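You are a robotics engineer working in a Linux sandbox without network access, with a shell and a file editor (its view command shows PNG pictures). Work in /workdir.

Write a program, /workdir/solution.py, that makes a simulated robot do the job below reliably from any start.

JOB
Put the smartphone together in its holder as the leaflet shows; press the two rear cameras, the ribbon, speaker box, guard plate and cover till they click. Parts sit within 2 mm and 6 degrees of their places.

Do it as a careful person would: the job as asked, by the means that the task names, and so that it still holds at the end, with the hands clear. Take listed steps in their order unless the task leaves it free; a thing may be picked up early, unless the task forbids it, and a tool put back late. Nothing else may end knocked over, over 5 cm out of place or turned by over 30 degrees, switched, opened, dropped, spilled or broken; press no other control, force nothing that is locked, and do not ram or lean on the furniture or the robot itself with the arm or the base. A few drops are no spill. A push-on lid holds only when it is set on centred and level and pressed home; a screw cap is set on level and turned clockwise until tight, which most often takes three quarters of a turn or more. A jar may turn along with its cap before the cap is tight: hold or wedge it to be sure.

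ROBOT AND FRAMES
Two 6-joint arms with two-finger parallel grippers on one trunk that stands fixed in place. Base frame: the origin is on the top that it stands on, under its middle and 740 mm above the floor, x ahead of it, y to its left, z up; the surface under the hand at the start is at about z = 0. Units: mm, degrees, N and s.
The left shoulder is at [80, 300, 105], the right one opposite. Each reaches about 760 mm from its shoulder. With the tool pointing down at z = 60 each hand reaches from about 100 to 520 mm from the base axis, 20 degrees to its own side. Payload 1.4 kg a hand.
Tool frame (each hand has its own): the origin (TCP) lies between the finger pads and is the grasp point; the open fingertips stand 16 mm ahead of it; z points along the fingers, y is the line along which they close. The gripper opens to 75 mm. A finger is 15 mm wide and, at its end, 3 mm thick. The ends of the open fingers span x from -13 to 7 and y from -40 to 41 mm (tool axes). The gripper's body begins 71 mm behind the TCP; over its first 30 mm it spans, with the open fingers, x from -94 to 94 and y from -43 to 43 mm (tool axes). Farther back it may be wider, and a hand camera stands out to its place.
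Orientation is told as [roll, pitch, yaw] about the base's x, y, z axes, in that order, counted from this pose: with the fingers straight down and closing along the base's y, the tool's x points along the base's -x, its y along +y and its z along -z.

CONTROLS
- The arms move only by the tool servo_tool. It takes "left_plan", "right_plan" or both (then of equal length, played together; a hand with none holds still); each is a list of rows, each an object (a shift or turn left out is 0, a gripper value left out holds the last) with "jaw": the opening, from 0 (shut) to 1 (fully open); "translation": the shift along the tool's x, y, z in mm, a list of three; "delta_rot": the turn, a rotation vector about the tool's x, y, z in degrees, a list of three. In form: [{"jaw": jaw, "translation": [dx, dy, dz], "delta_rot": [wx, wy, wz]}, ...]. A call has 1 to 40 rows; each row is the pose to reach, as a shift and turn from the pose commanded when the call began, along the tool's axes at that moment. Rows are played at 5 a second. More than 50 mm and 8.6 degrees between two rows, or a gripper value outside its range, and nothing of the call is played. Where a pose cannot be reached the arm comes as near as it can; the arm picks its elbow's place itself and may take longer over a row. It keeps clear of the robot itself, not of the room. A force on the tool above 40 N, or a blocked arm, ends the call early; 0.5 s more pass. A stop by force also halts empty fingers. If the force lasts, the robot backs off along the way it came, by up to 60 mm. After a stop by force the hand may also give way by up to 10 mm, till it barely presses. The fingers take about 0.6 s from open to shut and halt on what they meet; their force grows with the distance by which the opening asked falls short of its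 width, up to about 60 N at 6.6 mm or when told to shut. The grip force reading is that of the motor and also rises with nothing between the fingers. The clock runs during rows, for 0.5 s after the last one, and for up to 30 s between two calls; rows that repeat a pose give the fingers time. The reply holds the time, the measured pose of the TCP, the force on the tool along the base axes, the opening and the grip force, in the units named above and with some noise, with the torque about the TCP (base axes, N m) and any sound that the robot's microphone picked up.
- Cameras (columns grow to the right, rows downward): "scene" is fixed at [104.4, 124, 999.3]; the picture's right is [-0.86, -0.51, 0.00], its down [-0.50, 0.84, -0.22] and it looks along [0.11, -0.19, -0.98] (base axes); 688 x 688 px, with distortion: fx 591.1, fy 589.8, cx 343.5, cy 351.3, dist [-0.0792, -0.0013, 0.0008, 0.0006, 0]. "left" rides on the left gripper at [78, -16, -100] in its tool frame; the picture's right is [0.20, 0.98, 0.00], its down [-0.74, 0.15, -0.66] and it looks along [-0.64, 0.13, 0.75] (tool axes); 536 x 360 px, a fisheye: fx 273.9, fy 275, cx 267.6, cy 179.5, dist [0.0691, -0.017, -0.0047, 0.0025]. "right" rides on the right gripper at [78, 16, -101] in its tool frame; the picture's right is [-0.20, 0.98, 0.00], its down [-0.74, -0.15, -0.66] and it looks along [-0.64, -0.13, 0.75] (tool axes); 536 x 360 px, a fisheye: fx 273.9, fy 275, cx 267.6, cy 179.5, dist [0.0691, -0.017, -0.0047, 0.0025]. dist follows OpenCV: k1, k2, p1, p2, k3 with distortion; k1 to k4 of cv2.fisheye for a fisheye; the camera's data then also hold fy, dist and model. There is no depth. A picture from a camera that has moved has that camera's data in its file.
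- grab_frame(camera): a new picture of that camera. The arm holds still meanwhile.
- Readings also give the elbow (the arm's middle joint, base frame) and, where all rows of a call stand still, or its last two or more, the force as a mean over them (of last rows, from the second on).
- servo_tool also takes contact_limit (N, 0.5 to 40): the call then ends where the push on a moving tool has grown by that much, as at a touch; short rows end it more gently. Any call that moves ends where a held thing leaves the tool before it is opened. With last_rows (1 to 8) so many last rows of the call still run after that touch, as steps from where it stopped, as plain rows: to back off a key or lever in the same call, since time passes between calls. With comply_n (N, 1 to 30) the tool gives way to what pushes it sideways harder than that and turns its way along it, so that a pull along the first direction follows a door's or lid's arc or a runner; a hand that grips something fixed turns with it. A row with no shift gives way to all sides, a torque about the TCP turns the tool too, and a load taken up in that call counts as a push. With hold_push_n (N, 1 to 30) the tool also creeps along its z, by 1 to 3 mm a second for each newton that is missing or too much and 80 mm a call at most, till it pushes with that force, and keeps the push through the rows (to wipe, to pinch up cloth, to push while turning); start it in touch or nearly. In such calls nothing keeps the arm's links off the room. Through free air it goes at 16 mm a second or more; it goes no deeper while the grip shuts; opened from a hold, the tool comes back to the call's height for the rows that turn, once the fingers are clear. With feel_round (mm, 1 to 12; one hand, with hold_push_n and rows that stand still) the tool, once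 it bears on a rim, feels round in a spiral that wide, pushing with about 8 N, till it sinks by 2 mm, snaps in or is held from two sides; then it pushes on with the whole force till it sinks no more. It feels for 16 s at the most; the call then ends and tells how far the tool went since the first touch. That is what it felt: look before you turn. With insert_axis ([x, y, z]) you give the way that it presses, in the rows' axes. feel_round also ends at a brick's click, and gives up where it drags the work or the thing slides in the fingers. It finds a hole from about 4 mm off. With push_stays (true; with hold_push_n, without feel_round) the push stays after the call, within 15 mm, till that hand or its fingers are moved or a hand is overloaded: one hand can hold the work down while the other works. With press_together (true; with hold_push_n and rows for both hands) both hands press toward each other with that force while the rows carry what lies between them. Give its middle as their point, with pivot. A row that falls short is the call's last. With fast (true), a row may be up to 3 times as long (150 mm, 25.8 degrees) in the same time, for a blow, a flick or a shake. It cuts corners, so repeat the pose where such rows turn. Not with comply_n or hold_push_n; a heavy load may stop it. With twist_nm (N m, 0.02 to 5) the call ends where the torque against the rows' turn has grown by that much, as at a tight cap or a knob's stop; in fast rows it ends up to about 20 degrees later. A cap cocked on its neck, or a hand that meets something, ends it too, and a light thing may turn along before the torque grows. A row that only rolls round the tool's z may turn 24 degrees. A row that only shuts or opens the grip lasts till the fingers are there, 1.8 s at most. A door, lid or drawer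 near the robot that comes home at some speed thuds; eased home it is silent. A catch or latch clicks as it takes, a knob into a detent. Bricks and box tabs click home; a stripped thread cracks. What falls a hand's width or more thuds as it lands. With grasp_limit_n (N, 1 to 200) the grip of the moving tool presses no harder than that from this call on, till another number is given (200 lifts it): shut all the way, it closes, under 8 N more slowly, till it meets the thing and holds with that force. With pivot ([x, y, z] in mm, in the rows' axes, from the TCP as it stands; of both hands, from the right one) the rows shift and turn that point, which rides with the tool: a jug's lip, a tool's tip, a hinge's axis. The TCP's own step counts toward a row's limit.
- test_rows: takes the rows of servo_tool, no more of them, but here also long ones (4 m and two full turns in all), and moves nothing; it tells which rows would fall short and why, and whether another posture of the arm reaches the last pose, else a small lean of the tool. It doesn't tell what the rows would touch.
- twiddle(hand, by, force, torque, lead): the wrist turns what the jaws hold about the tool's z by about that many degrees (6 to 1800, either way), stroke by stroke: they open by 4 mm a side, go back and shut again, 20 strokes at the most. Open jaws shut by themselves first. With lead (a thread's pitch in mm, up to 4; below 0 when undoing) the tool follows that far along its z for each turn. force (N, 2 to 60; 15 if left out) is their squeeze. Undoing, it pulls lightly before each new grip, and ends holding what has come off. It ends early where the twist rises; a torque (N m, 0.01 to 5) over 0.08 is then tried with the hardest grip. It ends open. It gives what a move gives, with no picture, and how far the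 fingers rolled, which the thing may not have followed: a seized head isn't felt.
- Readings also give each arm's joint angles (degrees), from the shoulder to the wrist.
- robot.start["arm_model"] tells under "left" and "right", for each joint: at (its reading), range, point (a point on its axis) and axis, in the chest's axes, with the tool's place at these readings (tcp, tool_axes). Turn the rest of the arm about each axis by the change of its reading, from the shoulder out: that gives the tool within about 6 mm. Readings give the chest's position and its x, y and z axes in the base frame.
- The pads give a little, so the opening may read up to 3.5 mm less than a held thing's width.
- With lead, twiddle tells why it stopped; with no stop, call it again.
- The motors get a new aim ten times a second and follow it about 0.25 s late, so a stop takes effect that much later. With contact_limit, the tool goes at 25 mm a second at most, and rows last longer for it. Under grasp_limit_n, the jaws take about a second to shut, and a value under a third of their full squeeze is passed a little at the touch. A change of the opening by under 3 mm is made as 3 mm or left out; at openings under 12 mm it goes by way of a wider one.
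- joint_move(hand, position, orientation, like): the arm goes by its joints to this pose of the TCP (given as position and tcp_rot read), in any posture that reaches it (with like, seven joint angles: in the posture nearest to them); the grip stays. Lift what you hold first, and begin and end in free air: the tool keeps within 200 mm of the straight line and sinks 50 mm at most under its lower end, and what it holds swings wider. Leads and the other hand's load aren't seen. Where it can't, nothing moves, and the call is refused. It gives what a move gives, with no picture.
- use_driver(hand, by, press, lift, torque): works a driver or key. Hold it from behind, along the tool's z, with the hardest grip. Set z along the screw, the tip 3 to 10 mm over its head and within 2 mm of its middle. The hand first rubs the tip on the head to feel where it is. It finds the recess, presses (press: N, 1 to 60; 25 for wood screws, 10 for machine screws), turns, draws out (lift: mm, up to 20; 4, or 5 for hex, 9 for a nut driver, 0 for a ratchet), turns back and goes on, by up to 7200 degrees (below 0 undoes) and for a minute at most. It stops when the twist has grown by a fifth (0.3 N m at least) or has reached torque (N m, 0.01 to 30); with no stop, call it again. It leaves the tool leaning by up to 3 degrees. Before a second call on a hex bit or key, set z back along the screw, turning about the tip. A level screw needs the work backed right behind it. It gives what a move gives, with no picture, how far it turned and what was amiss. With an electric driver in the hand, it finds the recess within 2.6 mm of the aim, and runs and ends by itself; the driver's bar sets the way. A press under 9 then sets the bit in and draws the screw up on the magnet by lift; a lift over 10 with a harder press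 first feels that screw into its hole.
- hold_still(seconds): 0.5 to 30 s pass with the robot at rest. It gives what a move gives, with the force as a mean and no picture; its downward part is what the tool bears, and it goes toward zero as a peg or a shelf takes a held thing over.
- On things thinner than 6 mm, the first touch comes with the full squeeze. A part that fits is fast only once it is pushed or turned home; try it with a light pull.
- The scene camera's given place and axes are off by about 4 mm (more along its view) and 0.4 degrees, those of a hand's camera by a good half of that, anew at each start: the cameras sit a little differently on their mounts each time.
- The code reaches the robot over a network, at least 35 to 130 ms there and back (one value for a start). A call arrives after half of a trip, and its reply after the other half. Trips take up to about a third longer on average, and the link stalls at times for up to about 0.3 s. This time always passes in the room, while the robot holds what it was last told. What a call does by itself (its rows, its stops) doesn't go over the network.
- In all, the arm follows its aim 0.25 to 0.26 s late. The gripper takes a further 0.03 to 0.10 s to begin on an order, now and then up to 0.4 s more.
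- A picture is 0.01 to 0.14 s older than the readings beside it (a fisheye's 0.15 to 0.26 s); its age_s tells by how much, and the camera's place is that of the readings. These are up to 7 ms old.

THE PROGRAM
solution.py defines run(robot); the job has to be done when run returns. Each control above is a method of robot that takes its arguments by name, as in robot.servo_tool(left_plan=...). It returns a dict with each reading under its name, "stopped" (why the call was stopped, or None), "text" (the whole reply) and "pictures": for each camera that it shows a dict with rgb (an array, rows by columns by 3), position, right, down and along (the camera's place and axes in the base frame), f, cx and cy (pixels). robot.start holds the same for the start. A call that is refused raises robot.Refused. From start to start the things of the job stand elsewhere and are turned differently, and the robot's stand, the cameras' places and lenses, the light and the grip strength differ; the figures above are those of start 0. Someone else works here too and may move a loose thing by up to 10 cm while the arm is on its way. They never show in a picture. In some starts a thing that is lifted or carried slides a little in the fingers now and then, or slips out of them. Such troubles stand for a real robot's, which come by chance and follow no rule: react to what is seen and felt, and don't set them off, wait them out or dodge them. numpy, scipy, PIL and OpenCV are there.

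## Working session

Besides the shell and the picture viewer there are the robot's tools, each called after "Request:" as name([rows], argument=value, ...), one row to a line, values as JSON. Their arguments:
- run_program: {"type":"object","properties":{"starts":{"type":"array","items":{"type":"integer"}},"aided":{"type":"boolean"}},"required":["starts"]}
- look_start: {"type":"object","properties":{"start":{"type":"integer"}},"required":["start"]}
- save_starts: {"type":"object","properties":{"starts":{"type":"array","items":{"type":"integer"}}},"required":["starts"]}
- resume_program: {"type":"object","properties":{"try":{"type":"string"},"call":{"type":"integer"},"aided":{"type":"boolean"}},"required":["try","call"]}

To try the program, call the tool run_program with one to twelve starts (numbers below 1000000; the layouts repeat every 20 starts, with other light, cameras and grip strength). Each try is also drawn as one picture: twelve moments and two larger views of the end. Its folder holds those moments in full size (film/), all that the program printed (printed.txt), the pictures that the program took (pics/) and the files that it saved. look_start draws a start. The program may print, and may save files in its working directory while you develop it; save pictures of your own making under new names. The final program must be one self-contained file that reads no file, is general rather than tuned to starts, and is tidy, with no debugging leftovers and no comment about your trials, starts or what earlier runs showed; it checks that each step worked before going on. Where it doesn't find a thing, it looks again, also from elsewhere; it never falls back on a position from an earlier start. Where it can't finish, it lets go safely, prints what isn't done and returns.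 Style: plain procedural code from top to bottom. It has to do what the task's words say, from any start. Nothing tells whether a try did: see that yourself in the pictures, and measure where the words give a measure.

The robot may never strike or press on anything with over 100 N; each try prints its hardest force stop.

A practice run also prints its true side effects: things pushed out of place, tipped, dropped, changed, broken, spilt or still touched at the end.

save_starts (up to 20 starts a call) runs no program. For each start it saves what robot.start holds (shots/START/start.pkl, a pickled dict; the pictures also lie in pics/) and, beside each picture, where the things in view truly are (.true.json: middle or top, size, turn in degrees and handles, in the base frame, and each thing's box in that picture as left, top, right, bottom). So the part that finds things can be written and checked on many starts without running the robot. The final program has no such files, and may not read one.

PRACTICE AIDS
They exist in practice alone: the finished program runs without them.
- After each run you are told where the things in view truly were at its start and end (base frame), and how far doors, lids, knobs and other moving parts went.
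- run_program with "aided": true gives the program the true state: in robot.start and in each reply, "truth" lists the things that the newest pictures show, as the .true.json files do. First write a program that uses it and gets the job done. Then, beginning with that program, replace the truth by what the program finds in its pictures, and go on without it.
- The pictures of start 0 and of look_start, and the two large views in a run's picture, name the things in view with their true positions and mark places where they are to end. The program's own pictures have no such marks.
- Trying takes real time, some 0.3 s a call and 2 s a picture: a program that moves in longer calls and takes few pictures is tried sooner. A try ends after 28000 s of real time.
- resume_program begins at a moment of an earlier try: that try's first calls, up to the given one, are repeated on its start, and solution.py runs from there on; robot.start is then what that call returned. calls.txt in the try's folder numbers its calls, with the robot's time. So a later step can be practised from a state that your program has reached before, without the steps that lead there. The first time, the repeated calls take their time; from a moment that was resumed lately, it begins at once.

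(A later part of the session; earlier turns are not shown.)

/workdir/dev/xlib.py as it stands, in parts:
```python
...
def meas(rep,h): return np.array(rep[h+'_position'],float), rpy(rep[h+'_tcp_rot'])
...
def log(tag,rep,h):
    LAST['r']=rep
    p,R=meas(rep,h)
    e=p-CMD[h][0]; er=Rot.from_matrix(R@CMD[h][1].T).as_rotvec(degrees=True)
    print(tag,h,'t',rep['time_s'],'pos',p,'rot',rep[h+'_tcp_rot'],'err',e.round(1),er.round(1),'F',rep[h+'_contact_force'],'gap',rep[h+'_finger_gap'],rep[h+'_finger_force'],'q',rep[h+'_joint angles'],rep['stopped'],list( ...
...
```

```bash
cd /workdir/runs/003_start11; ls . pics film; head -c 6000 printed.txt; cat calls.txt | cut -c1-200 | head -20
```

```text
.:
calls.txt
film
film.png
log.pkl
pics
printed.txt
solution.py

film:
00_0s.png
01_7s.png
02_7s.png
03_12s.png
04_19s.png
05_19s.png
06_25s.png
07_25s.png
08_31s.png
09_32s.png
10_32s.png
11_32s.png

pics:
000_left.json
000_left.png
000_right.json
000_right.png
000_scene.json
000_scene.png
002_right.json
002_right.png
004_left.json
004_left.png
006_left.json
006_left.png
009_left.json
009_left.png
011_left.json
011_left.png
013_left.json
013_left.png
015_left.json
015_left.png
016_scene.json
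016_scene.png
021_right.json
021_right.png
023_right.json
023_right.png
025_right.json
025_right.png
027_right.json
027_right.png
030_right.json
030_right.png
032_right.json
032_right.png
034_right.json
034_right.png
037_scene.json
037_scene.png
/workdir/runs/003_start11 ['.link', 'solution.py', 'printed.txt', 'pics'] True 2
['Refused', 'start']
 rt0.7 right t 1.6 pos [ 305.5 -326.5  158.3] rot [0.3, 0.1, -0.3] err [ 5.5  3.5 -1.7] [ 0.3  0.1 -0.3] F [5.9, 0.7, 2.0] gap 75.0 0.0 q [-5.5, 4.6, 0.0, 92.3, 83.3, 89.7, -5.1] None []
time_s: 1.6
left_position: [397.8, 294.5, 126.7]
left_tcp_rot: [-0.6, 0.7, 0.2]
left_contact_force: [-0.2, 0.1, -0.1]
left_torque: [-0.01, 0.0, 0.0]
left_finger_gap: 75.0
left_finger_force: 0.1
left_joint angles: [0.6, 25.4, 0.0, 73.1, 82.1, 89.4, 0.7]
left_elbow: [193.0, 298.8, 343.0]
right_position: [305.5, -326.5, 158.3]
right_tcp_rot: [0.3, 0.1, -0.3]
right_contact_force: [5.9, 0.7, 2.0]
right_torque: [0.02, -0.05, -0.09]
right_finger_gap: 75.0
right_finger_force: 0.0
right_joint angles: [-5.5, 4.6, 0.0, 92.3, 83.3, 89.7, -5.1]
right_elbow: [101.1, -304.1, 368.1]
right joints allow a turn about the tool's z of: [130.0, -120.0]
chest position: [-0.1, 0.1, 105.1]
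chest axes: [[1.0, 0.0, 0.0], [0.0, 1.0, 0.0], [0.0, 0.0, 1.0]]
dict_keys(['stopped', 'text', 'time_s', 'left_position', 'left_tcp_rot', 'left_contact_force', 'left_torque', 'left_finger_gap', 'left_finger_force', 'left_joint angles', 'left_elbow', 'right_position', 'right_tcp_rot', 'right_contact_force', 'right_torque', 'right_finger_gap', 'right_finger_force', 'right_joint angles', 'right_elbow', "right joints allow a turn about the tool's z of", 'chest position', 'chest axes', 'truth', 'pictures'])
snap right rest rt0.7 None
taken
dict_keys(['stopped', 'text', 'taken', 'truth', 'pictures'])
 rt0.6 left t 3.2 pos [329.2 229.8 128.6] rot [-0.5, 0.8, -0.5] err [-0.8 -0.2 -1.4] [-0.5  0.8 -0.5] F [6.8, -0.3, 2.4] gap 75.0 0.0 q [12.3, 11.3, 0.0, 91.4, 78.0, 89.4, 11.9] None []
snap left rest rt0.6 None
 rt0.5 left t 4.7 pos [330.  221.   65.1] rot [-0.6, -0.6, -0.2] err [0.  1.  5.1] [-0.6 -0.6 -0.2] F [1.0, 1.4, 2.4] gap 75.0 0.0 q [13.9, 12.1, 0.0, 104.8, 62.4, 89.6, 13.7] None []
snap left rest rt0.6 None
 rt0.9 left t 7.1 pos [299.1   0.4 103.5] rot [-1.0, -0.4, -0.7] err [-0.9  0.4  3.5] [-1.  -0.4 -0.7] F [-6.2, 6.9, -2.6] gap 75.0 0.2 q [46.5, 31.2, 0.0, 69.6, 78.2, 89.6, 45.8] None []
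snap left holder rt0.9 None
 rt0.5 left t 8.6 pos [297.4 -34.6  53.4] rot [0.1, 0.6, -0.4] err [-2.6  5.4  3.4] [ 0.1  0.6 -0.4] F [-4.9, 7.4, -2.0] gap 75.0 0.1 q [49.8, 39.4, 0.0, 68.0, 73.1, 89.6, 49.5] None []
snap left holder rt0.6 None
 rt0.5 left t 9.8 pos [299.8   9.2  40.6] rot [0.7, 1.0, 0.6] err [-0.2 -0.8 -4.4] [0.7 1.  0.6] F [6.2, -6.9, 1.0] gap 75.0 0.0 q [45.6, 32.8, 0.0, 81.6, 66.8, 89.8, 46.1] None []
snap left holder rt0.6 None
 rt0.7 left t 11.9 pos [300.3   9.2  40.5] rot [0.6, 0.9, 0.4] err [ 0.3 -0.8 -4.5] [0.6 0.9 0.4] F [5.3, -5.5, 0.1] gap 0.0 39.3 q [45.5, 32.8, 0.0, 81.7, 66.6, 89.8, 46.0] None []
snap left holder rt0.7 None
snap scene  rt0.9 None
 rt0.7 left t 13.8 pos [300.   10.4  91.1] rot [0.8, 1.2, 0.3] err [ 0.   0.4 -8.9] [0.8 1.2 0.3] F [0.3, 0.3, -2.7] gap 75.0 0.1 q [45.4, 31.8, 0.0, 71.7, 77.9, 89.7, 45.7] None []
 rt1.2 left t 16.6 pos [302.7 279.8 128.5] rot [0.3, 0.1, 0.6] err [ 2.7 -0.2 -1.5] [0.3 0.1 0.6] F [5.3, -1.1, 1.8] gap 75.0 0.1 q [4.1, 3.4, 0.0, 100.3, 76.4, 90.3, 4.7] None []
 rt1.0 right t 19.0 pos [ 294.1 -103.   132.3] rot [0.1, 0.7, 0.7] err [-5.9 -3.   2.3] [0.1 0.7 0.7] F [-6.1, -4.1, -3.0] gap 75.0 0.1 q [35.2, 15.7, 0.0, 85.2, 79.6, 89.5, 34.5] None []
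snap right holder rt1.0 None
 rt0.6 right t 20.6 pos [391.6 -98.2 112.4] rot [0.3, -13.9, -0.2] err [-8.4  1.8  2.4] [ 0.3  1.1 -0.1] F [-6.1, -4.0, -3.1] gap 75.0 0.0 q [31.0, 22.9, 0.0, 79.0, 66.1, 96.9, 30.4] None []
snap right leaflet rt0.7 None
 rt0.5 right t 21.9 pos [438.  -94.1 187.2] rot [1.7, -17.4, -0.7] err [-2.   5.9 -2.8] [ 1.6 -2.4 -0.2] F [-5.2, -2.9, -3.9] gap 75.0 0.0 q [28.5, 35.8, 0.0, 42.0, 86.2, 96.9, 28.0] None []
snap right leaflet rt0.7 None
 rt0.7 right t 23.8 pos [392.5   0.9 110. ] rot [0.9, -15.4, 0.7] err [-7.5  0.9  0. ] [ 0.9 -0.4  0.9] F [-0.1, -1.1, 2.3] gap 75.0 0.2 q [42.0, 37.5, 0.0, 57.1, 73.1, 99.4, 40.2] None []
snap right leaflet rt0.8 None
 rt0.4 right t 24.8 pos [418.4   5.8 148.7] rot [2.6, -17.4, -1.0] err [-21.6   5.8 -41.3] [ 2.5 -2.4 -0.3] F [-1.4, -0.1, 2.1] gap 75.0 0.0 q [40.4, 46.7, 0.0, 32.3, 86.1, 99.4, 39.8] None []
snap right leaflet rt1.0 None
 rt0.7 right t 26.8 pos [371.7  97.2  65. ] rot [0.9, -15.0, 0.4] err [-28.3  -2.8 -45. ] [0.9 0.  0.6] F [-7.5, -9.4, -3.0] gap 75.0 0.1 q [51.7, 59.5, 0.0, 28.0, 82.3, 101.1, 50.2] None []
snap right leaflet rt0.7 None
 rt0.4 right t 27.6 pos [377.8 101.7  75.3] rot [2.3, -16.2, -0.2] err [ -62.2    1.7 -114.7] [ 2.2 -1.2  0.4] F [-3.2, -5.2, 1.8] gap 75.0 0.1 q [51.5, 63.1, 0.0, 18.5, 86.4, 101.2, 50.3] None []
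snap right leaflet rt0.7 None
 rt1.6 right t 31.5 pos [ 243.2 -301.2   30.5] rot [-0.3, -0.8, -0.5] err [ -56.8   -1.2 -129.5] [-0.3 -0.8 -0.5] F [5.6, 0.8, 0.5] gap 75.0 0.0 q [-0.1, -6.4, 0.0, 132.6, 53.0, 90.3, 0.4] None []
snap scene  rt1.3 None
1 1.6 s servo_tool
2 1.6 s grab_frame
3 3.2 s servo_tool
4 3.3 s grab_frame
5 4.7 s servo_tool
6 4.8 s grab_frame
7 7.1 s servo_tool
8 7.2 s grab_frame
9 8.6 s servo_tool
10 8.7 s grab_frame
11 9.8 s servo_tool
12 9.9 s grab_frame
13 11.9 s servo_tool
14 11.9 s grab_frame
15 12.0 s grab_frame
16 13.8 s servo_tool
17 16.6 s servo_tool
18 19.0 s servo_tool
19 19.0 s grab_frame
20 20.6 s servo_tool
```

View /workdir/runs/003_start11/film.png

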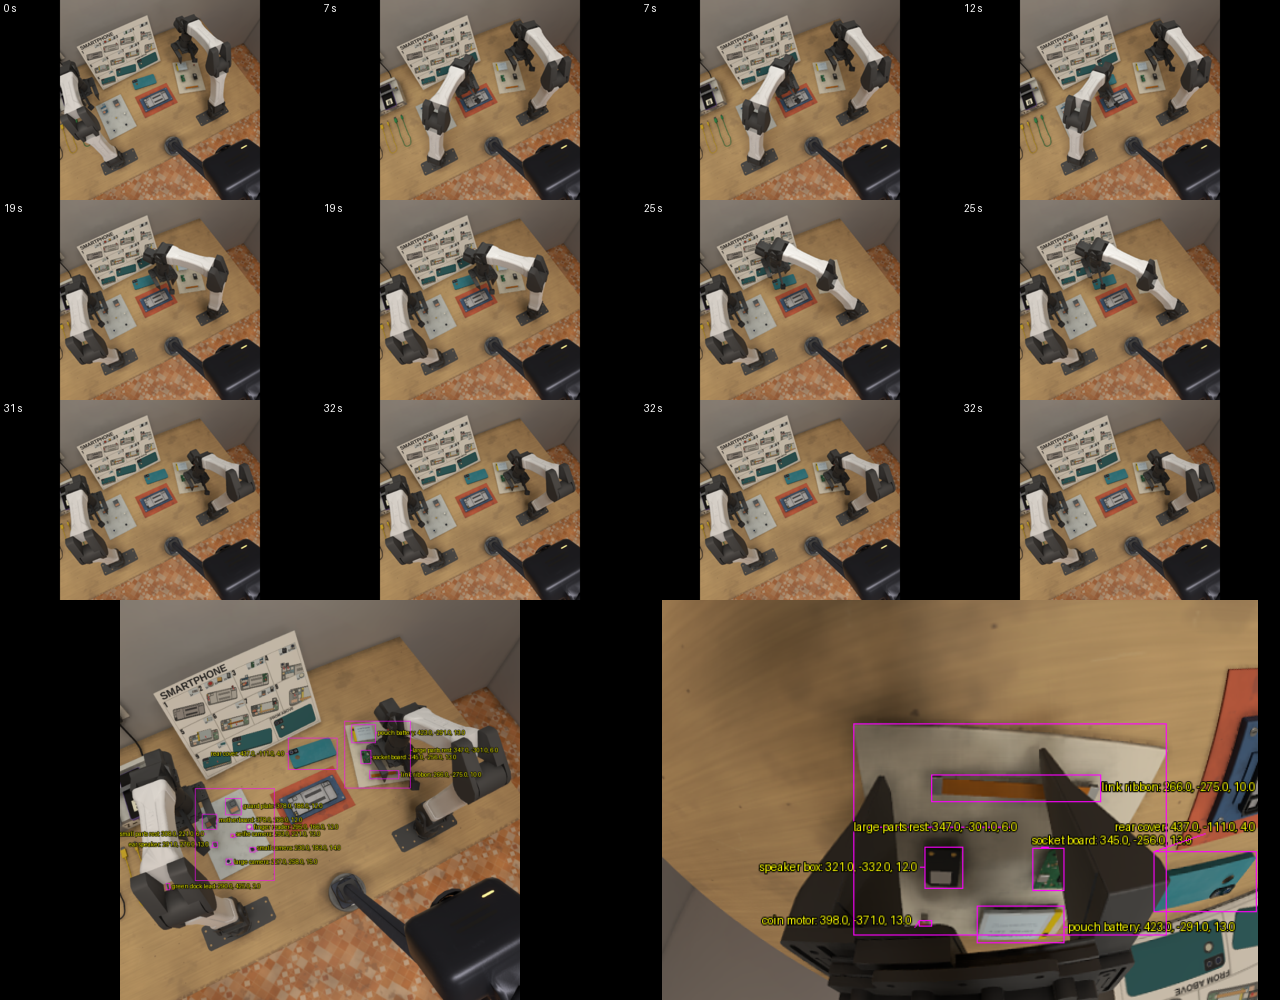

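```bash
cd /workdir; cat > dev/mont.py <<'E'
import sys
from PIL import Image, ImageDraw
# mont.py out scale cols rot files...
out,scale,cols,rot=sys.argv[1],float(sys.argv[2]),int(sys.argv[3]),int(sys.argv[4]); fs=sys.argv[5:]
ims=[Image.open(f).convert('RGB') for f in fs]
ims=[i.rotate(rot).resize((int(i.width*scale),int(i.height*scale)),Image.LANCZOS) for i in ims]
w=max(i.width for i in ims); h=max(i.height for i in ims)
W=Image.new('RGB',(w*cols,h*((len(ims)+cols-1)//cols)))
for k,i in enumerate(ims):
    ImageDraw.Draw(i).text((3,3),fs[k].split('/')[-1],fill=(255,255,0))
    W.paste(i,(w*(k%cols),h*(k//cols)))
W.save(out)
E
P=runs/003_start11/pics; python3 dev/mont.py /tmp/v.png 1.8 2 180 $P/002_right.png $P/004_left.png $P/006_left.png $P/009_left.png $P/011_left.png $P/015_left.png;  python3 dev/mont.py /tmp/w.png 1.8 2 180 $P/023_right.png $P/025_right.png $P/027_right.png $P/030_right.png $P/032_right.png $P/034_right.png
```

```text
(no output)
```

View /tmp/v.png

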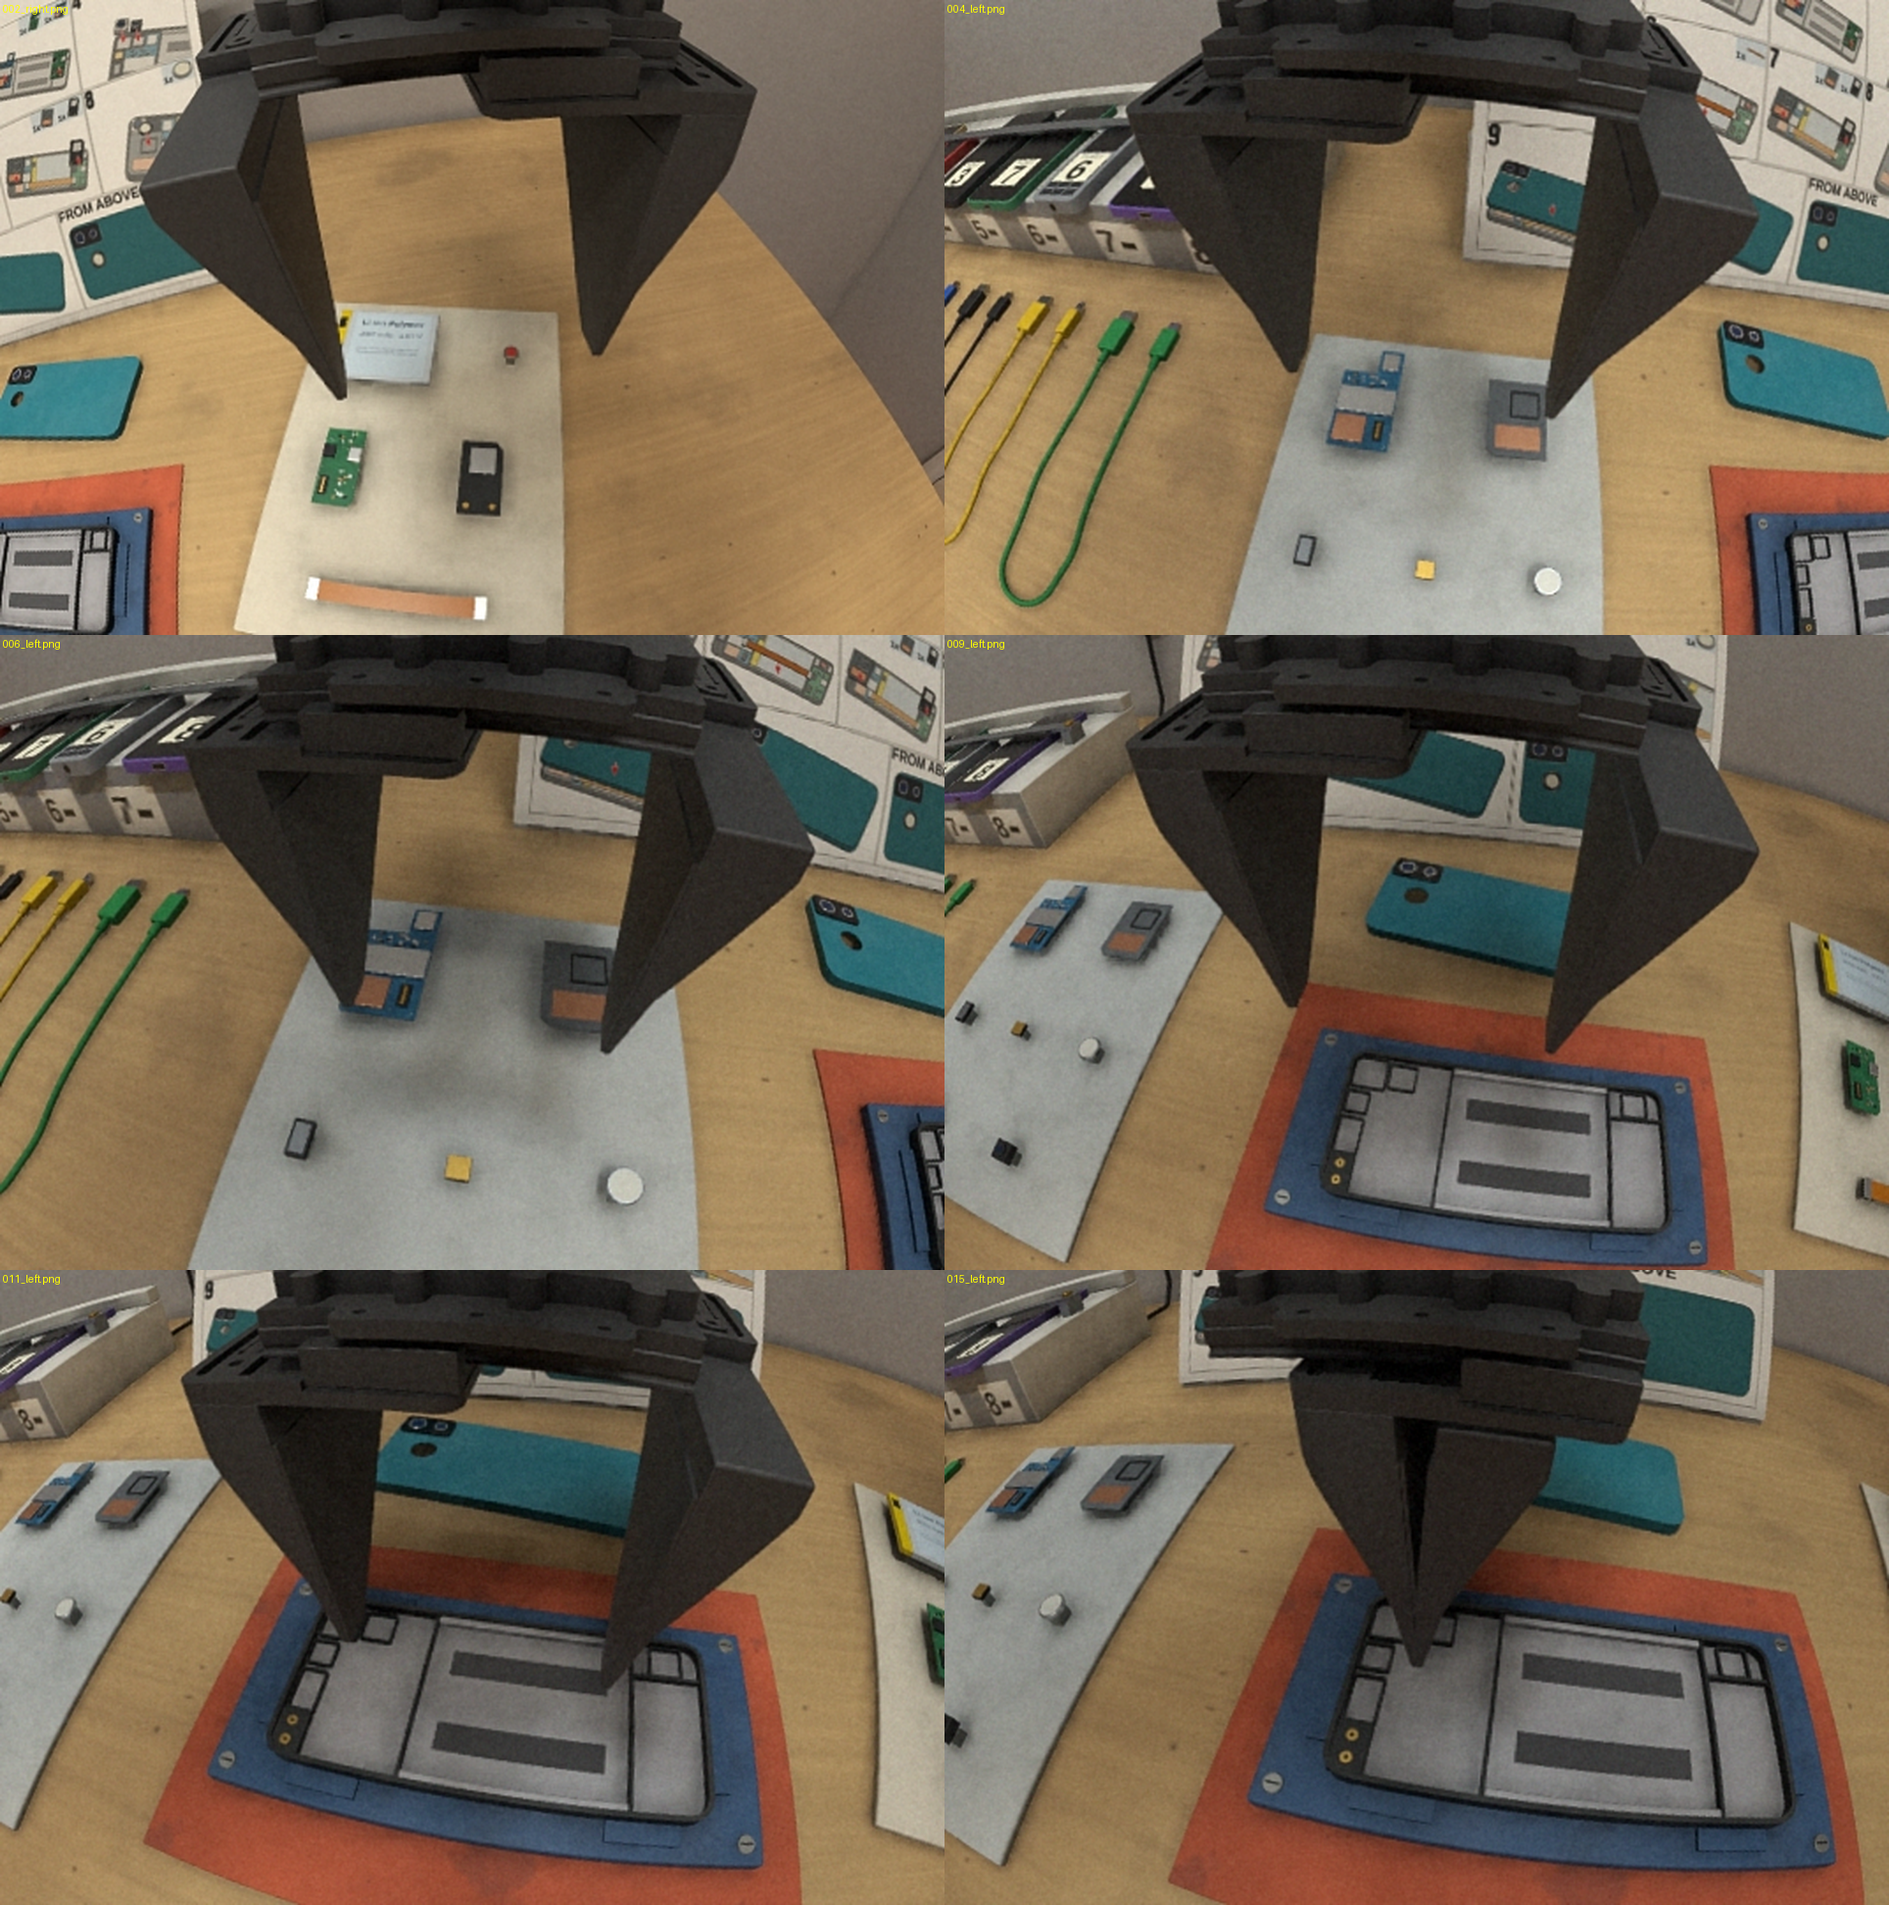

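View /tmp/w.png

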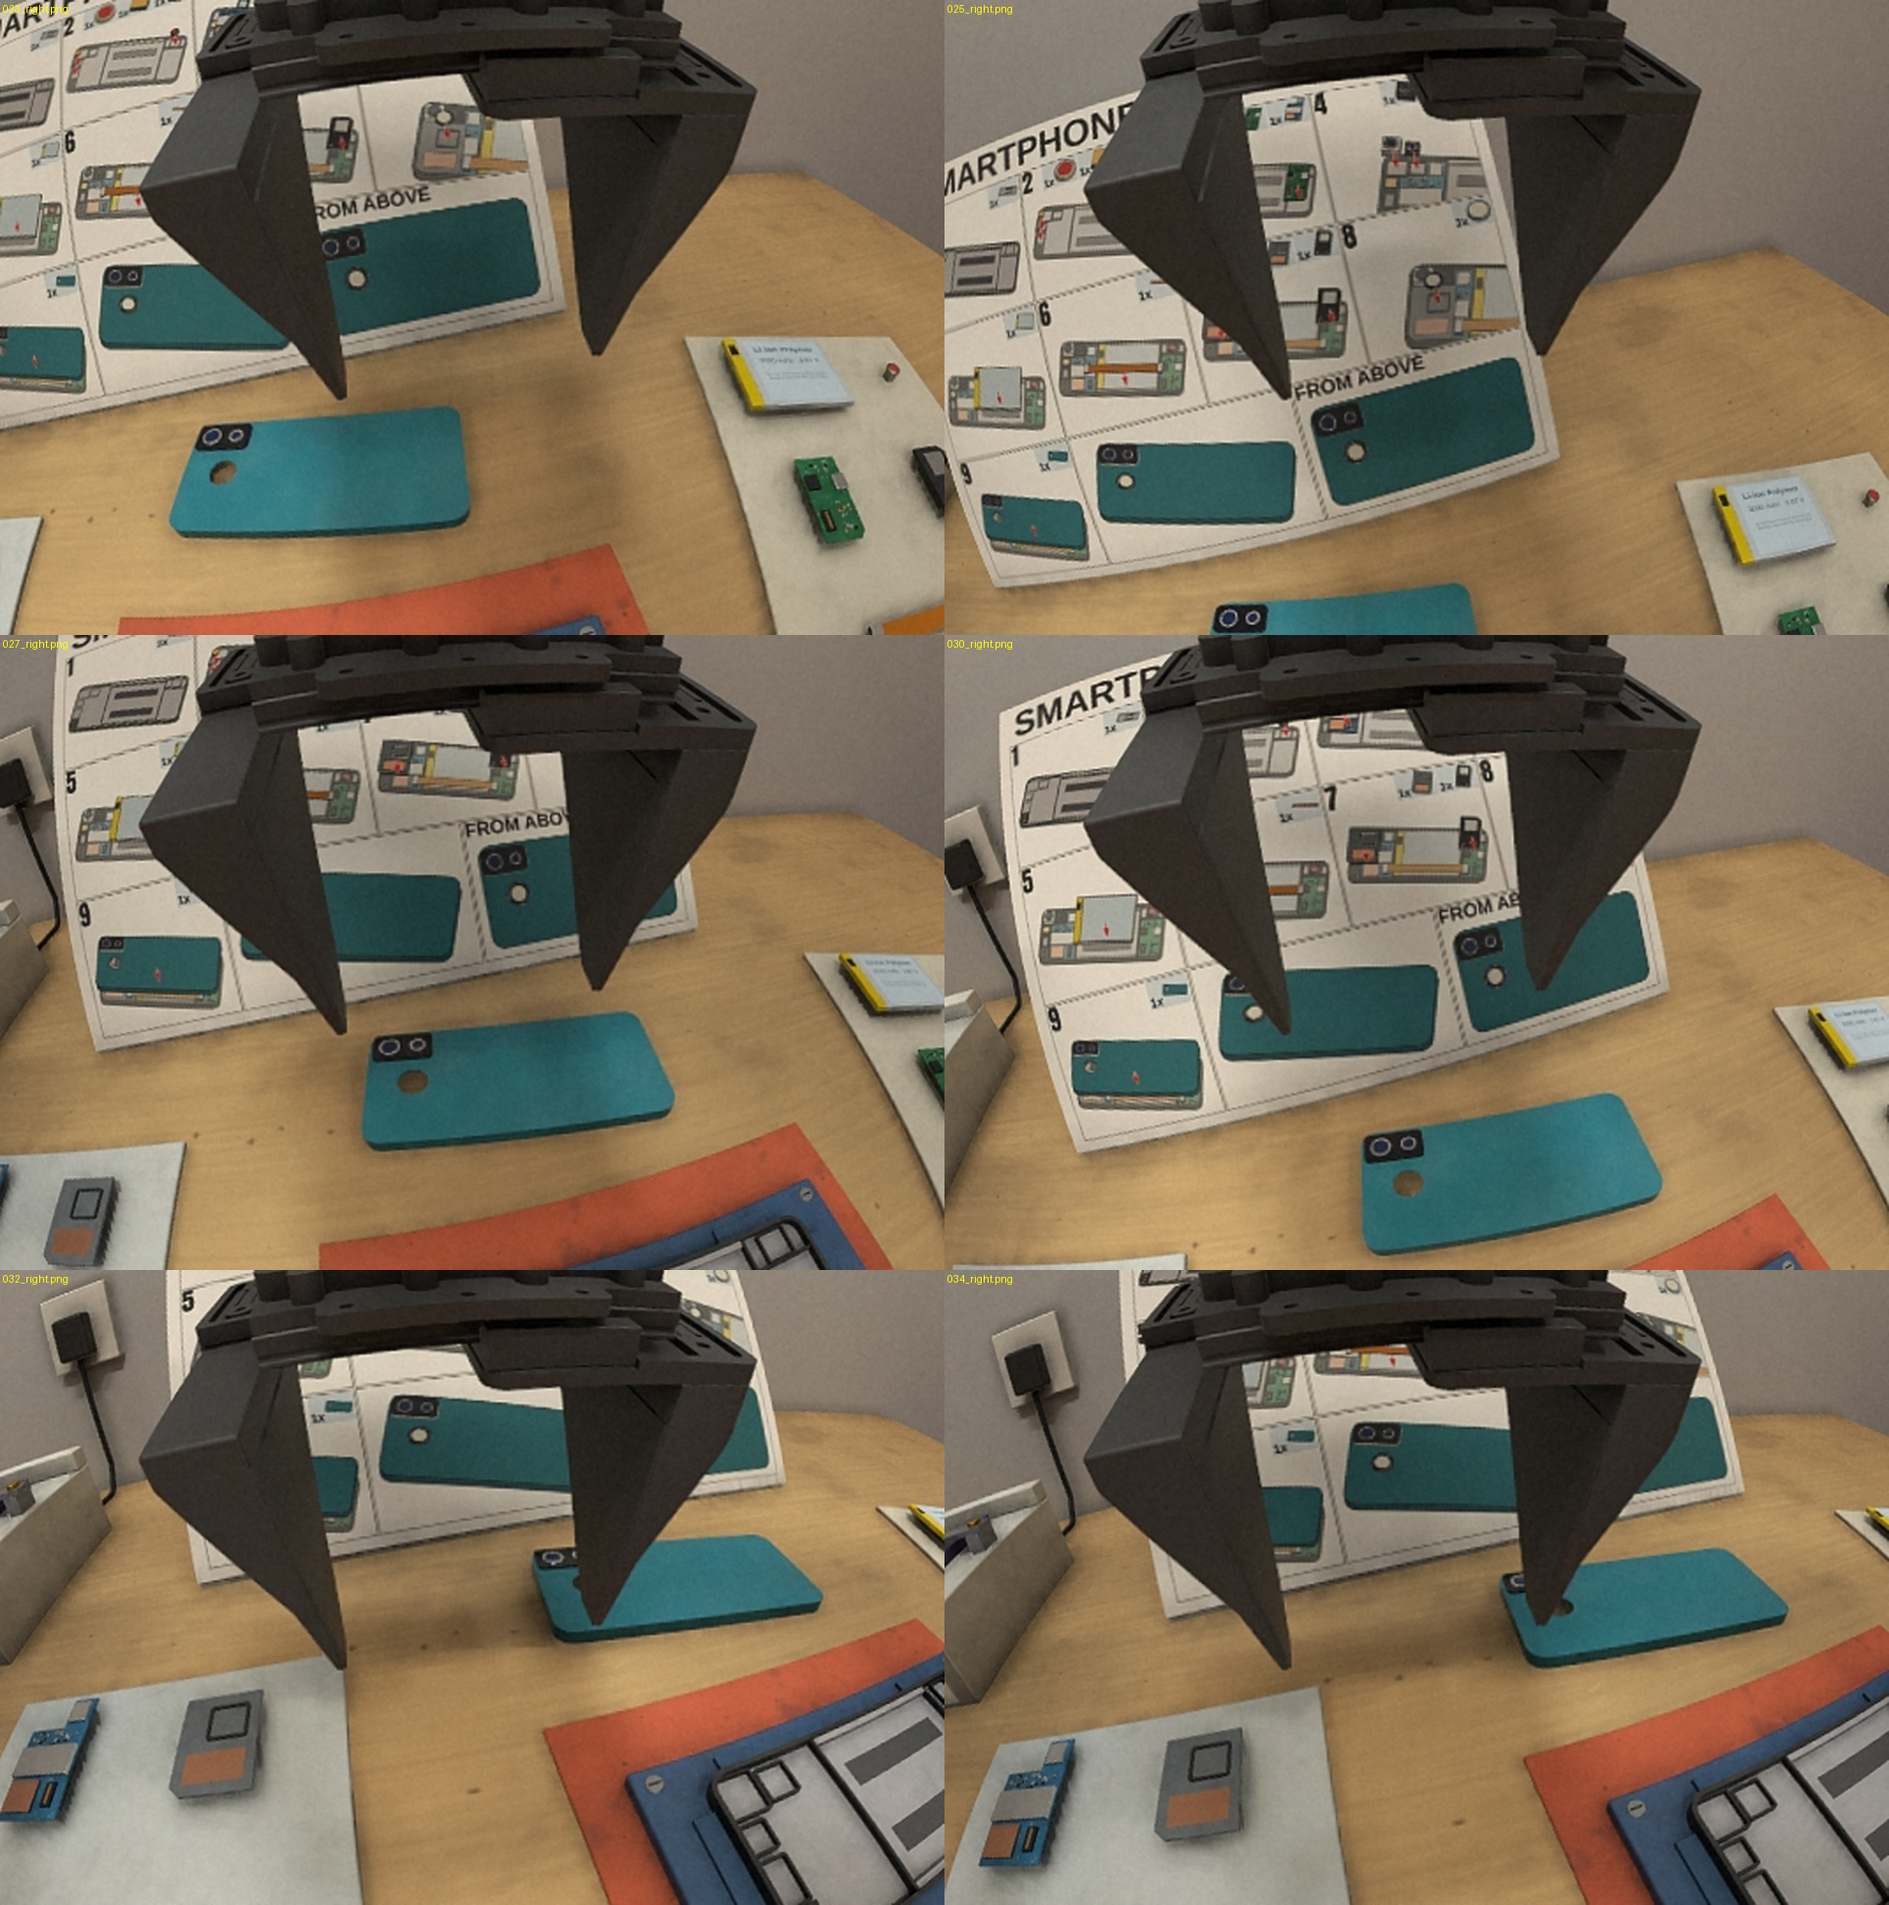

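```bash
cd /workdir; cat > dev/kin.py <<'E'
import numpy as np
from scipy.spatial.transform import Rotation as Rot
def fk(m,q,chest=np.array([0,0,105.])):
    T=np.eye(4); J=[]
    for k in range(7):
        a=np.array(m['axis'][k]); p=np.array(m['point'][k])+chest
        if not a.any(): continue
        a=a/np.linalg.norm(a)
        J.append((T[:3,:3]@a,T[:3,:3]@p+T[:3,3]))
        R=Rot.from_rotvec(a*np.radians(q[k]-m['at'][k])).as_matrix()
        M=np.eye(4); M[:3,:3]=R; M[:3,3]=p-R@p; T=T@M
    M=np.eye(4); M[:3,:3]=Rot.from_matrix(np.array(m['tool_axes']).T).as_matrix(); M[:3,3]=np.array(m['tcp'])+chest
    T=T@M
    return T,np.array([np.r_[np.cross(a,T[:3,3]-p)*np.pi/180,a] for a,p in J]).T
E
cat > /tmp/a.py <<'E'
import sys; sys.path.insert(0,'/workdir/dev')
from kin import *; from xlib import rpy,meas
import pickle
s=pickle.load(open('shots/11/start.pkl','rb'))
L=pickle.load(open('runs/003_start11/log.pkl','rb'))
for tag,c,rep,r,cmd in L:
    if c=='scene': continue
    T,J=fk(s['arm_model'][c],r[c+'_joint angles']); p,R=meas(r,c)
    pic=rep['pictures'][c]
    Rc=np.array([pic['right'],pic['down'],pic['along']]).T
    print(c,(T[:3,3]-p).round(2),Rot.from_matrix(T[:3,:3]@R.T).as_rotvec(degrees=True).round(2),'cam',(R.T@(pic['position']-p)).round(2),Rot.from_matrix(R.T@Rc).as_rotvec(degrees=True).round(2))
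print(L[0][2]['truth'][:2], L[0][2]['taken'])
for i in range(0,20,3):
    s=pickle.load(open(f'shots/{i}/start.pkl','rb'))
    for c in ('left','right'):
        pic=s['pictures'][c]; p,R=meas(s,c); Rc=np.array([pic['right'],pic['down'],pic['along']]).T
        print(i,c,(R.T@(pic['position']-p)).round(1),Rot.from_matrix(R.T@Rc).as_rotvec(degrees=True).round(1),pic['f'],pic['cx'],pic['dist'])
E
python3 /tmp/a.py
```

```text
right [ 0.02 -0.19 -0.12] [ 0.02  0.08 -0.11] cam [  78.05   15.12 -100.69] [-29.37 -36.15  96.91]
left [0.02 0.38 0.36] [0.06 0.01 0.1 ] cam [  77.79  -16.45 -100.88] [-34.33 -27.87  74.74]
left [0.12 0.17 0.03] [0.05 0.01 0.  ] cam [  77.69  -16.43 -101.05] [-34.3  -28.04  74.76]
left [ 0.25 -0.17 -0.17] [ 0.01 -0.01  0.  ] cam [  77.72  -16.13 -101.08] [-34.26 -27.78  74.76]
left [-0.09  0.11 -0.15] [0.02 0.02 0.1 ] cam [  78.35  -16.36 -101.01] [-34.3  -27.95  74.74]
left [-0.23 -0.03  0.3 ] [ 0.03 -0.03 -0.09] cam [  77.96  -16.17 -100.96] [-34.25 -28.02  74.82]
left [ 0.02  0.23 -0.09] [0.05 0.   0.11] cam [  78.12  -16.41 -101.06] [-34.27 -27.94  74.75]
right [-0.02  0.38 -0.24] [ 0.03 -0.   -0.01] cam [  78.35   15.52 -100.62] [-29.37 -36.24  96.96]
right [-0.09 -0.15 -0.3 ] [-0.07  0.09  0.02] cam [  78.02   15.08 -100.3 ] [-29.42 -36.24  96.82]
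right [ 0.11 -0.02 -0.48] [-0.05  0.09 -0.05] cam [  79.25   14.63 -101.68] [-28.8  -36.    96.72]
right [ 0.37 -0.07  0.42] [ 0.03 -0.01 -0.04] cam [  77.62   15.73 -100.7 ] [-29.42 -36.22  96.96]
right [-0.1  -0.08 -0.09] [ 0.    0.03 -0.04] cam [  78.78   14.56 -101.16] [-28.99 -36.2   96.76]
right [ 0.52 -0.06 -0.11] [-0.02 -0.01 -0.02] cam [  77.4    16.1  -101.15] [-29.77 -36.28  96.99]
right [ 0.46 -0.2   0.17] [ 0.    0.   -0.12] cam [  78.6    14.78 -100.42] [-29.04 -36.26  96.79]
[{'name': 'ear speaker', 'centre': [291.0, 276.0, 13.0], 'size': [8.0, 14.0, 3.0], 'yaw': -88.0, 'tilt': 0, 'foot_top_z': [11.0, 14.0]}, {'name': 'selfie camera', 'centre': [293.0, 221.0, 13.0], 'size': [8.0, 8.0, 3.0], 'yaw': -88.0, 'tilt': 0, 'foot_top_z': [11.0, 14.0]}] 
0 left [  78.1  -16.3 -100.9] [-34.3 -28.   74.7] 273.9 267.6 [ 0.0691 -0.017  -0.0047  0.0025]
0 right [  78.5   15.4 -100.8] [-29.5 -36.2  96.8] 273.9 267.6 [ 0.0691 -0.017  -0.0047  0.0025]
3 left [  77.9  -16.2 -100.9] [-34.3 -28.   74.7] 273.9 267.6 [ 0.0691 -0.017  -0.0047  0.0025]
3 right [  77.6   16.  -100.7] [-29.5 -36.4  96.8] 273.9 267.6 [ 0.0691 -0.017  -0.0047  0.0025]
6 left [  78.5  -16.5 -100.8] [-34.3 -28.   74.7] 273.9 267.6 [ 0.0691 -0.017  -0.0047  0.0025]
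6 right [  78.8   15.9 -100.4] [-29.5 -36.3  96.9] 273.9 267.6 [ 0.0691 -0.017  -0.0047  0.0025]
9 left [  78.4  -16.2 -100.7] [-34.2 -28.   74.6] 273.9 267.6 [ 0.0691 -0.017  -0.0047  0.0025]
9 right [  78.8   16.3 -100.8] [-29.4 -36.2  96.8] 273.9 267.6 [ 0.0691 -0.017  -0.0047  0.0025]
12 left [  78.   -16.4 -100.6] [-34.4 -28.   74.6] 273.9 267.6 [ 0.0691 -0.017  -0.0047  0.0025]
12 right [  77.7   16.3 -100.6] [-29.5 -36.3  96.7] 273.9 267.6 [ 0.0691 -0.017  -0.0047  0.0025]
15 left [  78.4  -16.1 -100.6] [-34.3 -28.   74.7] 273.9 267.6 [ 0.0691 -0.017  -0.0047  0.0025]
15 right [  78.5   16.6 -100.6] [-29.4 -36.2  96.8] 273.9 267.6 [ 0.0691 -0.017  -0.0047  0.0025]
18 left [  77.9  -16.4 -100.7] [-34.4 -28.   74.7] 273.9 267.6 [ 0.0691 -0.017  -0.0047  0.0025]
18 right [  78.7   15.6 -100.9] [-29.6 -36.3  96.8] 273.9 267.6 [ 0.0691 -0.017  -0.0047  0.0025]
```

```bash
cd /workdir; cat > dev/xlib.py <<'E'
import numpy as np, time, os, pickle
from scipy.spatial.transform import Rotation as Rot
np.set_printoptions(suppress=True,linewidth=200)
R0=np.diag([-1.,1,-1])
def rpy(r): return Rot.from_euler('xyz',r,degrees=True).as_matrix()@R0
def mk(p,R):
    T=np.eye(4); T[:3,:3]=R; T[:3,3]=p; return T
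def meas(rep,h): return mk(rep[h+'_position'], rpy(rep[h+'_tcp_rot']))
CMD={}; LAST={}; LOG=[]; ARM={}
ACT=[0,1,3,4,5,6]
def fk(h,q):
    m=ARM[h]; chest=np.array([0,0,105.])
    T=np.eye(4); J=[]
    for i,k in enumerate(ACT):
        a=np.array(m['axis'][k]); p=np.array(m['point'][k])+chest; a=a/np.linalg.norm(a)
        J.append((T[:3,:3]@a,T[:3,:3]@p+T[:3,3]))
        R=Rot.from_rotvec(a*np.radians(q[i]-m['at'][k])).as_matrix()
        T=T@mk(p-R@p,R)
    T=T@mk(np.array(m['tcp'])+chest,Rot.from_matrix(np.array(m['tool_axes']).T).as_matrix())
    return T,np.array([np.r_[np.cross(a,T[:3,3]-p)*np.pi/180,a] for a,p in J]).T
def diff(A,B): return np.r_[A[:3,3]-B[:3,3],Rot.from_matrix(A[:3,:3]@B[:3,:3].T).as_rotvec(degrees=True)]
def ik(h,T,q):
    q=np.array(q,float)
    for _ in range(40):
        A,J=fk(h,q); e=diff(T,A)
        if abs(e).max()<1e-3: break
        d=np.linalg.solve(J.T@J+1e-4*np.eye(6),J.T@e); q+=d*min(1,15/abs(d).max())
    rg=np.array(ARM[h]['range'])[ACT]
    ok=abs(e).max()<0.01 and (q>rg[:,0]+2).all() and (q<rg[:,1]-2).all()
    return q,ok
def qm(rep,h): return np.array(rep[h+'_joint angles'])[ACT]
def init(robot):
    LAST['r']=robot.start; ARM.update(robot.start['arm_model'])
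    for h in ('left','right'): CMD[h]=meas(robot.start,h)
def log(tag,rep,h):
    LAST['r']=rep
    T=meas(rep,h); e=diff(T,CMD[h]); q=ik(h,T,qm(rep,h))[0]; qc=ik(h,CMD[h],q)[0]
    extra=[k for k in rep if 'sound' in k or 'heard' in k]
    print(tag,h[0],'t',rep['time_s'],'pos',T[:3,3],'err',e.round(1),'dq',(q-qc).round(2),'F',rep[h+'_contact_force'],'gap',rep[h+'_finger_gap'],rep[h+'_finger_force'],rep['stopped'] or '',[rep[k] for k in extra] or '')
def row(A,B,jaw=None):
    D=np.linalg.inv(A)@B
    r={'translation':[float(x) for x in D[:3,3]],'delta_rot':[float(x) for x in Rot.from_matrix(D[:3,:3]).as_rotvec(degrees=True)]}
    if jaw is not None: r['jaw']=float(jaw)
    return r
def play(robot,h,Ts,jaw=None,tag='',**kw):
    rep=robot.servo_tool(**{h+'_plan':[row(CMD[h],T,jaw) for T in Ts]},**kw)
    CMD[h]=Ts[-1]; log(tag,rep,h); return rep
def line(A,B,step=30):
    e=diff(B,A); n=int(max(1,np.ceil(np.linalg.norm(e[:3])/step),np.ceil(np.linalg.norm(e[3:])/7)))
    return [mk(A[:3,3]+e[:3]*k/n,Rot.from_rotvec(e[3:]*k/n,degrees=True).as_matrix()@A[:3,:3]) for k in range(1,n+1)]
def goto(robot,h,p,R,jaw=None,step=30,hold=1,tag='',**kw):
    B=mk(p,R); Ts=line(CMD[h],B,step); q=qm(LAST['r'],h)
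    for T in Ts:
        q,ok=ik(h,T,q)
        if not ok: print('UNREACHABLE',p,q.round(0)); return None
    return play(robot,h,Ts+[B]*hold,jaw,tag,**kw)
def snap(robot,c,tag=''):
    rep=robot.grab_frame(camera=c)
    LOG.append(dict(tag=tag,cam=c,pic=rep['pictures'][c],truth=rep.get('truth'),rep={k:v for k,v in LAST['r'].items() if k not in('pictures','truth')},cmd=dict(CMD)))
    return rep
def dump():
    pickle.dump(LOG,open('log.pkl','wb'))
E
cat > dev/e2.py <<'E'
def run(robot):
    init(robot)
    goto(robot,'right',[300,-380,160],rpy([0,0,0]))
    goto(robot,'left',[330,200,130],rpy([0,0,0]))
    R=rpy([0,0,0]); P=np.array([300,0,55.])
    goto(robot,'left',P+[0,0,30],R)
    goto(robot,'left',P,R,hold=3)
    q0=ik('left',CMD['left'],qm(LAST['r'],'left'))[0]
    for j in range(6):
        s=[0.25,0.3,0.3,0.6,0.6,0.6][j]
        for k in [1,2,3,4,5,6,5,4,3,2,1,0,-1,-2,-3,-4,-5,-6,-4,-2,0]:
            q=q0.copy(); q[j]+=s*k
            T=fk('left',q)[0]
            play(robot,'left',[T,T],tag=f'j{j} {s*k:.2f}')
            if k in (6,3,0,-3,-6): snap(robot,'left',f'j{j}')
    r=robot.hold_still(seconds=5); log('still',r,'left')
    A=np.array([1.2,1.5,1.5,2.5,2.5,2.5])
    for n in (6,10,16):
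      for sg in (1,-1):
        Ts=[fk('left',q0+sg*A*(-1)**k*(1-k/n))[0] for k in range(n+1)]
        play(robot,'left',Ts+Ts[-1:],tag=f'dither {n} {sg}'); snap(robot,'left','dither')
        Ts=[fk('left',q0+sg*A*(-1)**k*(1-k/n))[0] for k in range(n+1) for _ in (0,1)]
        play(robot,'left',Ts,tag=f'dither2 {n} {sg}'); snap(robot,'left','dither')
    dump()
E
cat dev/xlib.py dev/e2.py > solution.py
```

```text
(no output)
```

Request:
run_program(starts=[11], aided=true)

```text
start 11: the program crashed; ended at 140 s after 174 calls; force stops 0; side effects: none; picture: runs/004_start11/film.png
truly, at the start (base frame, mm): ear speaker middle [291.0, 276.0, 13.0], turned -88.0 degrees; selfie camera middle [293.0, 221.0, 13.0], turned -88.0 degrees; coin motor middle [398.0, -371.0, 13.0], turned -107.0 degrees; motherboard middle [378.0, 266.0, 12.0], turned -88.0 degrees; socket board middle [345.0, -256.0, 13.0], turned -107.0 degrees; pouch battery middle [423.0, -291.0, 13.0], turned -107.0 degrees; finger reader middle [295.0, 166.0, 12.0], turned -88.0 degrees; large camera middle [227.0, 258.0, 15.0], turned -88.0 degrees; small camera middle [230.0, 183.0, 14.0], turned -88.0 degrees; link ribbon middle [266.0, -275.0, 10.0], turned -107.0 degrees; speaker box middle [321.0, -332.0, 12.0], turned -107.0 degrees; guard plate middle [378.0, 186.0, 12.0], turned -88.0 degrees; rear cover middle [436.0, -27.0, 4.0], turned -97.0 degrees; large parts rest middle [347.0, -301.0, 6.0], turned -107.0 degrees; green slim plug middle [395.0, 406.0, 4.0], turned -90.0 degrees; small parts rest middle [308.0, 221.0, 6.0], turned -88.0 degrees
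truly, at the end (base frame, mm): ear speaker middle [291.0, 276.0, 13.0], turned -88.0 degrees; selfie camera middle [293.0, 221.0, 13.0], turned -88.0 degrees; coin motor middle [398.0, -371.0, 13.0], turned -107.0 degrees; motherboard middle [378.0, 266.0, 12.0], turned -88.0 degrees; socket board middle [345.0, -256.0, 13.0], turned -107.0 degrees; pouch battery middle [423.0, -291.0, 13.0], turned -107.0 degrees; finger reader middle [295.0, 166.0, 12.0], turned -88.0 degrees; large camera middle [227.0, 258.0, 15.0], turned -88.0 degrees; small camera middle [230.0, 183.0, 14.0], turned -88.0 degrees; link ribbon middle [266.0, -275.0, 10.0], turned -107.0 degrees; speaker box middle [321.0, -332.0, 12.0], turned -107.0 degrees; guard plate middle [378.0, 186.0, 12.0], turned -88.0 degrees; rear cover middle [436.0, -27.0, 4.0], turned -97.0 degrees; smartphone frame middle [293.0, -40.0, 12.0], turned -90.0 degrees; large parts rest middle [347.0, -301.0, 6.0], turned -107.0 degrees; small parts rest middle [308.0, 221.0, 6.0], turned -88.0 degrees
.1  
j5 0.00 l t 125.2 pos [299.6  -1.2  55.1] err [-0.4 -1.2  0.1 -0.5  0.2  0.7] dq [-0.09 -0.18  0.3  -0.35 -0.49  0.61] F [2.8, -1.6, 0.6] gap 75.0 0.1  
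j5 -0.60 l t 126.3 pos [299.5  -0.5  55.2] err [-0.5 -1.   0.2 -0.5  0.3  0.7] dq [-0.14 -0.16  0.27 -0.26 -0.56  0.57] F [1.6, -2.8, 0.7] gap 75.0 0.1  
j5 -1.20 l t 127.3 pos [299.3  -0.1  55.2] err [-0.7 -1.   0.2 -0.5  0.3  0.7] dq [-0.11 -0.18  0.29 -0.26 -0.56  0.59] F [0.1, -0.3, 0.1] gap 75.0 0.0  
j5 -1.80 l t 128.3 pos [299.5   0.5  55.2] err [-0.5 -0.9  0.2 -0.5  0.3  0.7] dq [-0.14 -0.17  0.27 -0.25 -0.56  0.56] F [-1.2, -1.0, 0.0] gap 75.0 0.0  
j5 -2.40 l t 129.3 pos [299.5   0.9  55.2] err [-0.5 -0.9  0.2 -0.5  0.3  0.7] dq [-0.14 -0.15  0.25 -0.23 -0.57  0.56] F [-0.3, 0.2, -1.0] gap 75.0 0.1  
j5 -3.00 l t 130.3 pos [299.5   1.2  55.2] err [-0.6 -1.1  0.2 -0.5  0.2  0.7] dq [-0.09 -0.2   0.3  -0.31 -0.5   0.61] F [2.1, -2.5, 0.4] gap 75.0 0.1  
j5 -3.60 l t 131.3 pos [299.8   2.1  55.1] err [-0.3 -0.7  0.1 -0.5  0.2  0.7] dq [-0.16 -0.22  0.35 -0.34 -0.5   0.54] F [2.4, -3.3, 1.8] gap 75.0 0.0  
j5 -2.40 l t 132.4 pos [299.5   2.   55.1] err [-0.5  0.2  0.1 -0.5  0.2 -0.5] dq [-0.12 -0.25  0.41 -0.36 -0.5  -0.62] F [0.8, -0.9, 0.5] gap 75.0 0.1  
j5 -1.20 l t 133.4 pos [299.7   1.6  55.1] err [-0.3  0.7  0.1 -0.5  0.3 -0.7] dq [-0.21 -0.21  0.36 -0.29 -0.57 -0.91] F [0.1, -0.1, -1.0] gap 75.0 0.1  
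j5 0.00 l t 134.4 pos [299.6   0.3  55. ] err [-0.4  0.3  0.  -0.5  0.3 -0.4] dq [-0.19 -0.21  0.38 -0.32 -0.56 -0.58] F [0.0, -0.4, -0.3] gap 75.0 0.0  
still l t 140.0 pos [299.6   0.2  55. ] err [-0.4  0.2  0.  -0.5  0.3 -0.3] dq [-0.18 -0.21  0.38 -0.32 -0.56 -0.48] F [0.3, -0.1, -0.5] gap 75.0 0.1  
Traceback (most recent call last):
  File "solution.py", line 83, in run
    play(robot,'left',Ts+Ts[-1:],tag=f'dither {n} {sg}'); snap(robot,'left','dither')
    ~~~~^^^^^^^^^^^^^^^^^^^^^^^^^^^^^^^^^^^^^^^^^^^^^^^^
  File "solution.py", line 46, in play
    rep=robot.servo_tool(**{h+'_plan':[row(CMD[h],T,jaw) for T in Ts]},**kw)
Refused: row 2 steps farther than a row can; nothing moved
```

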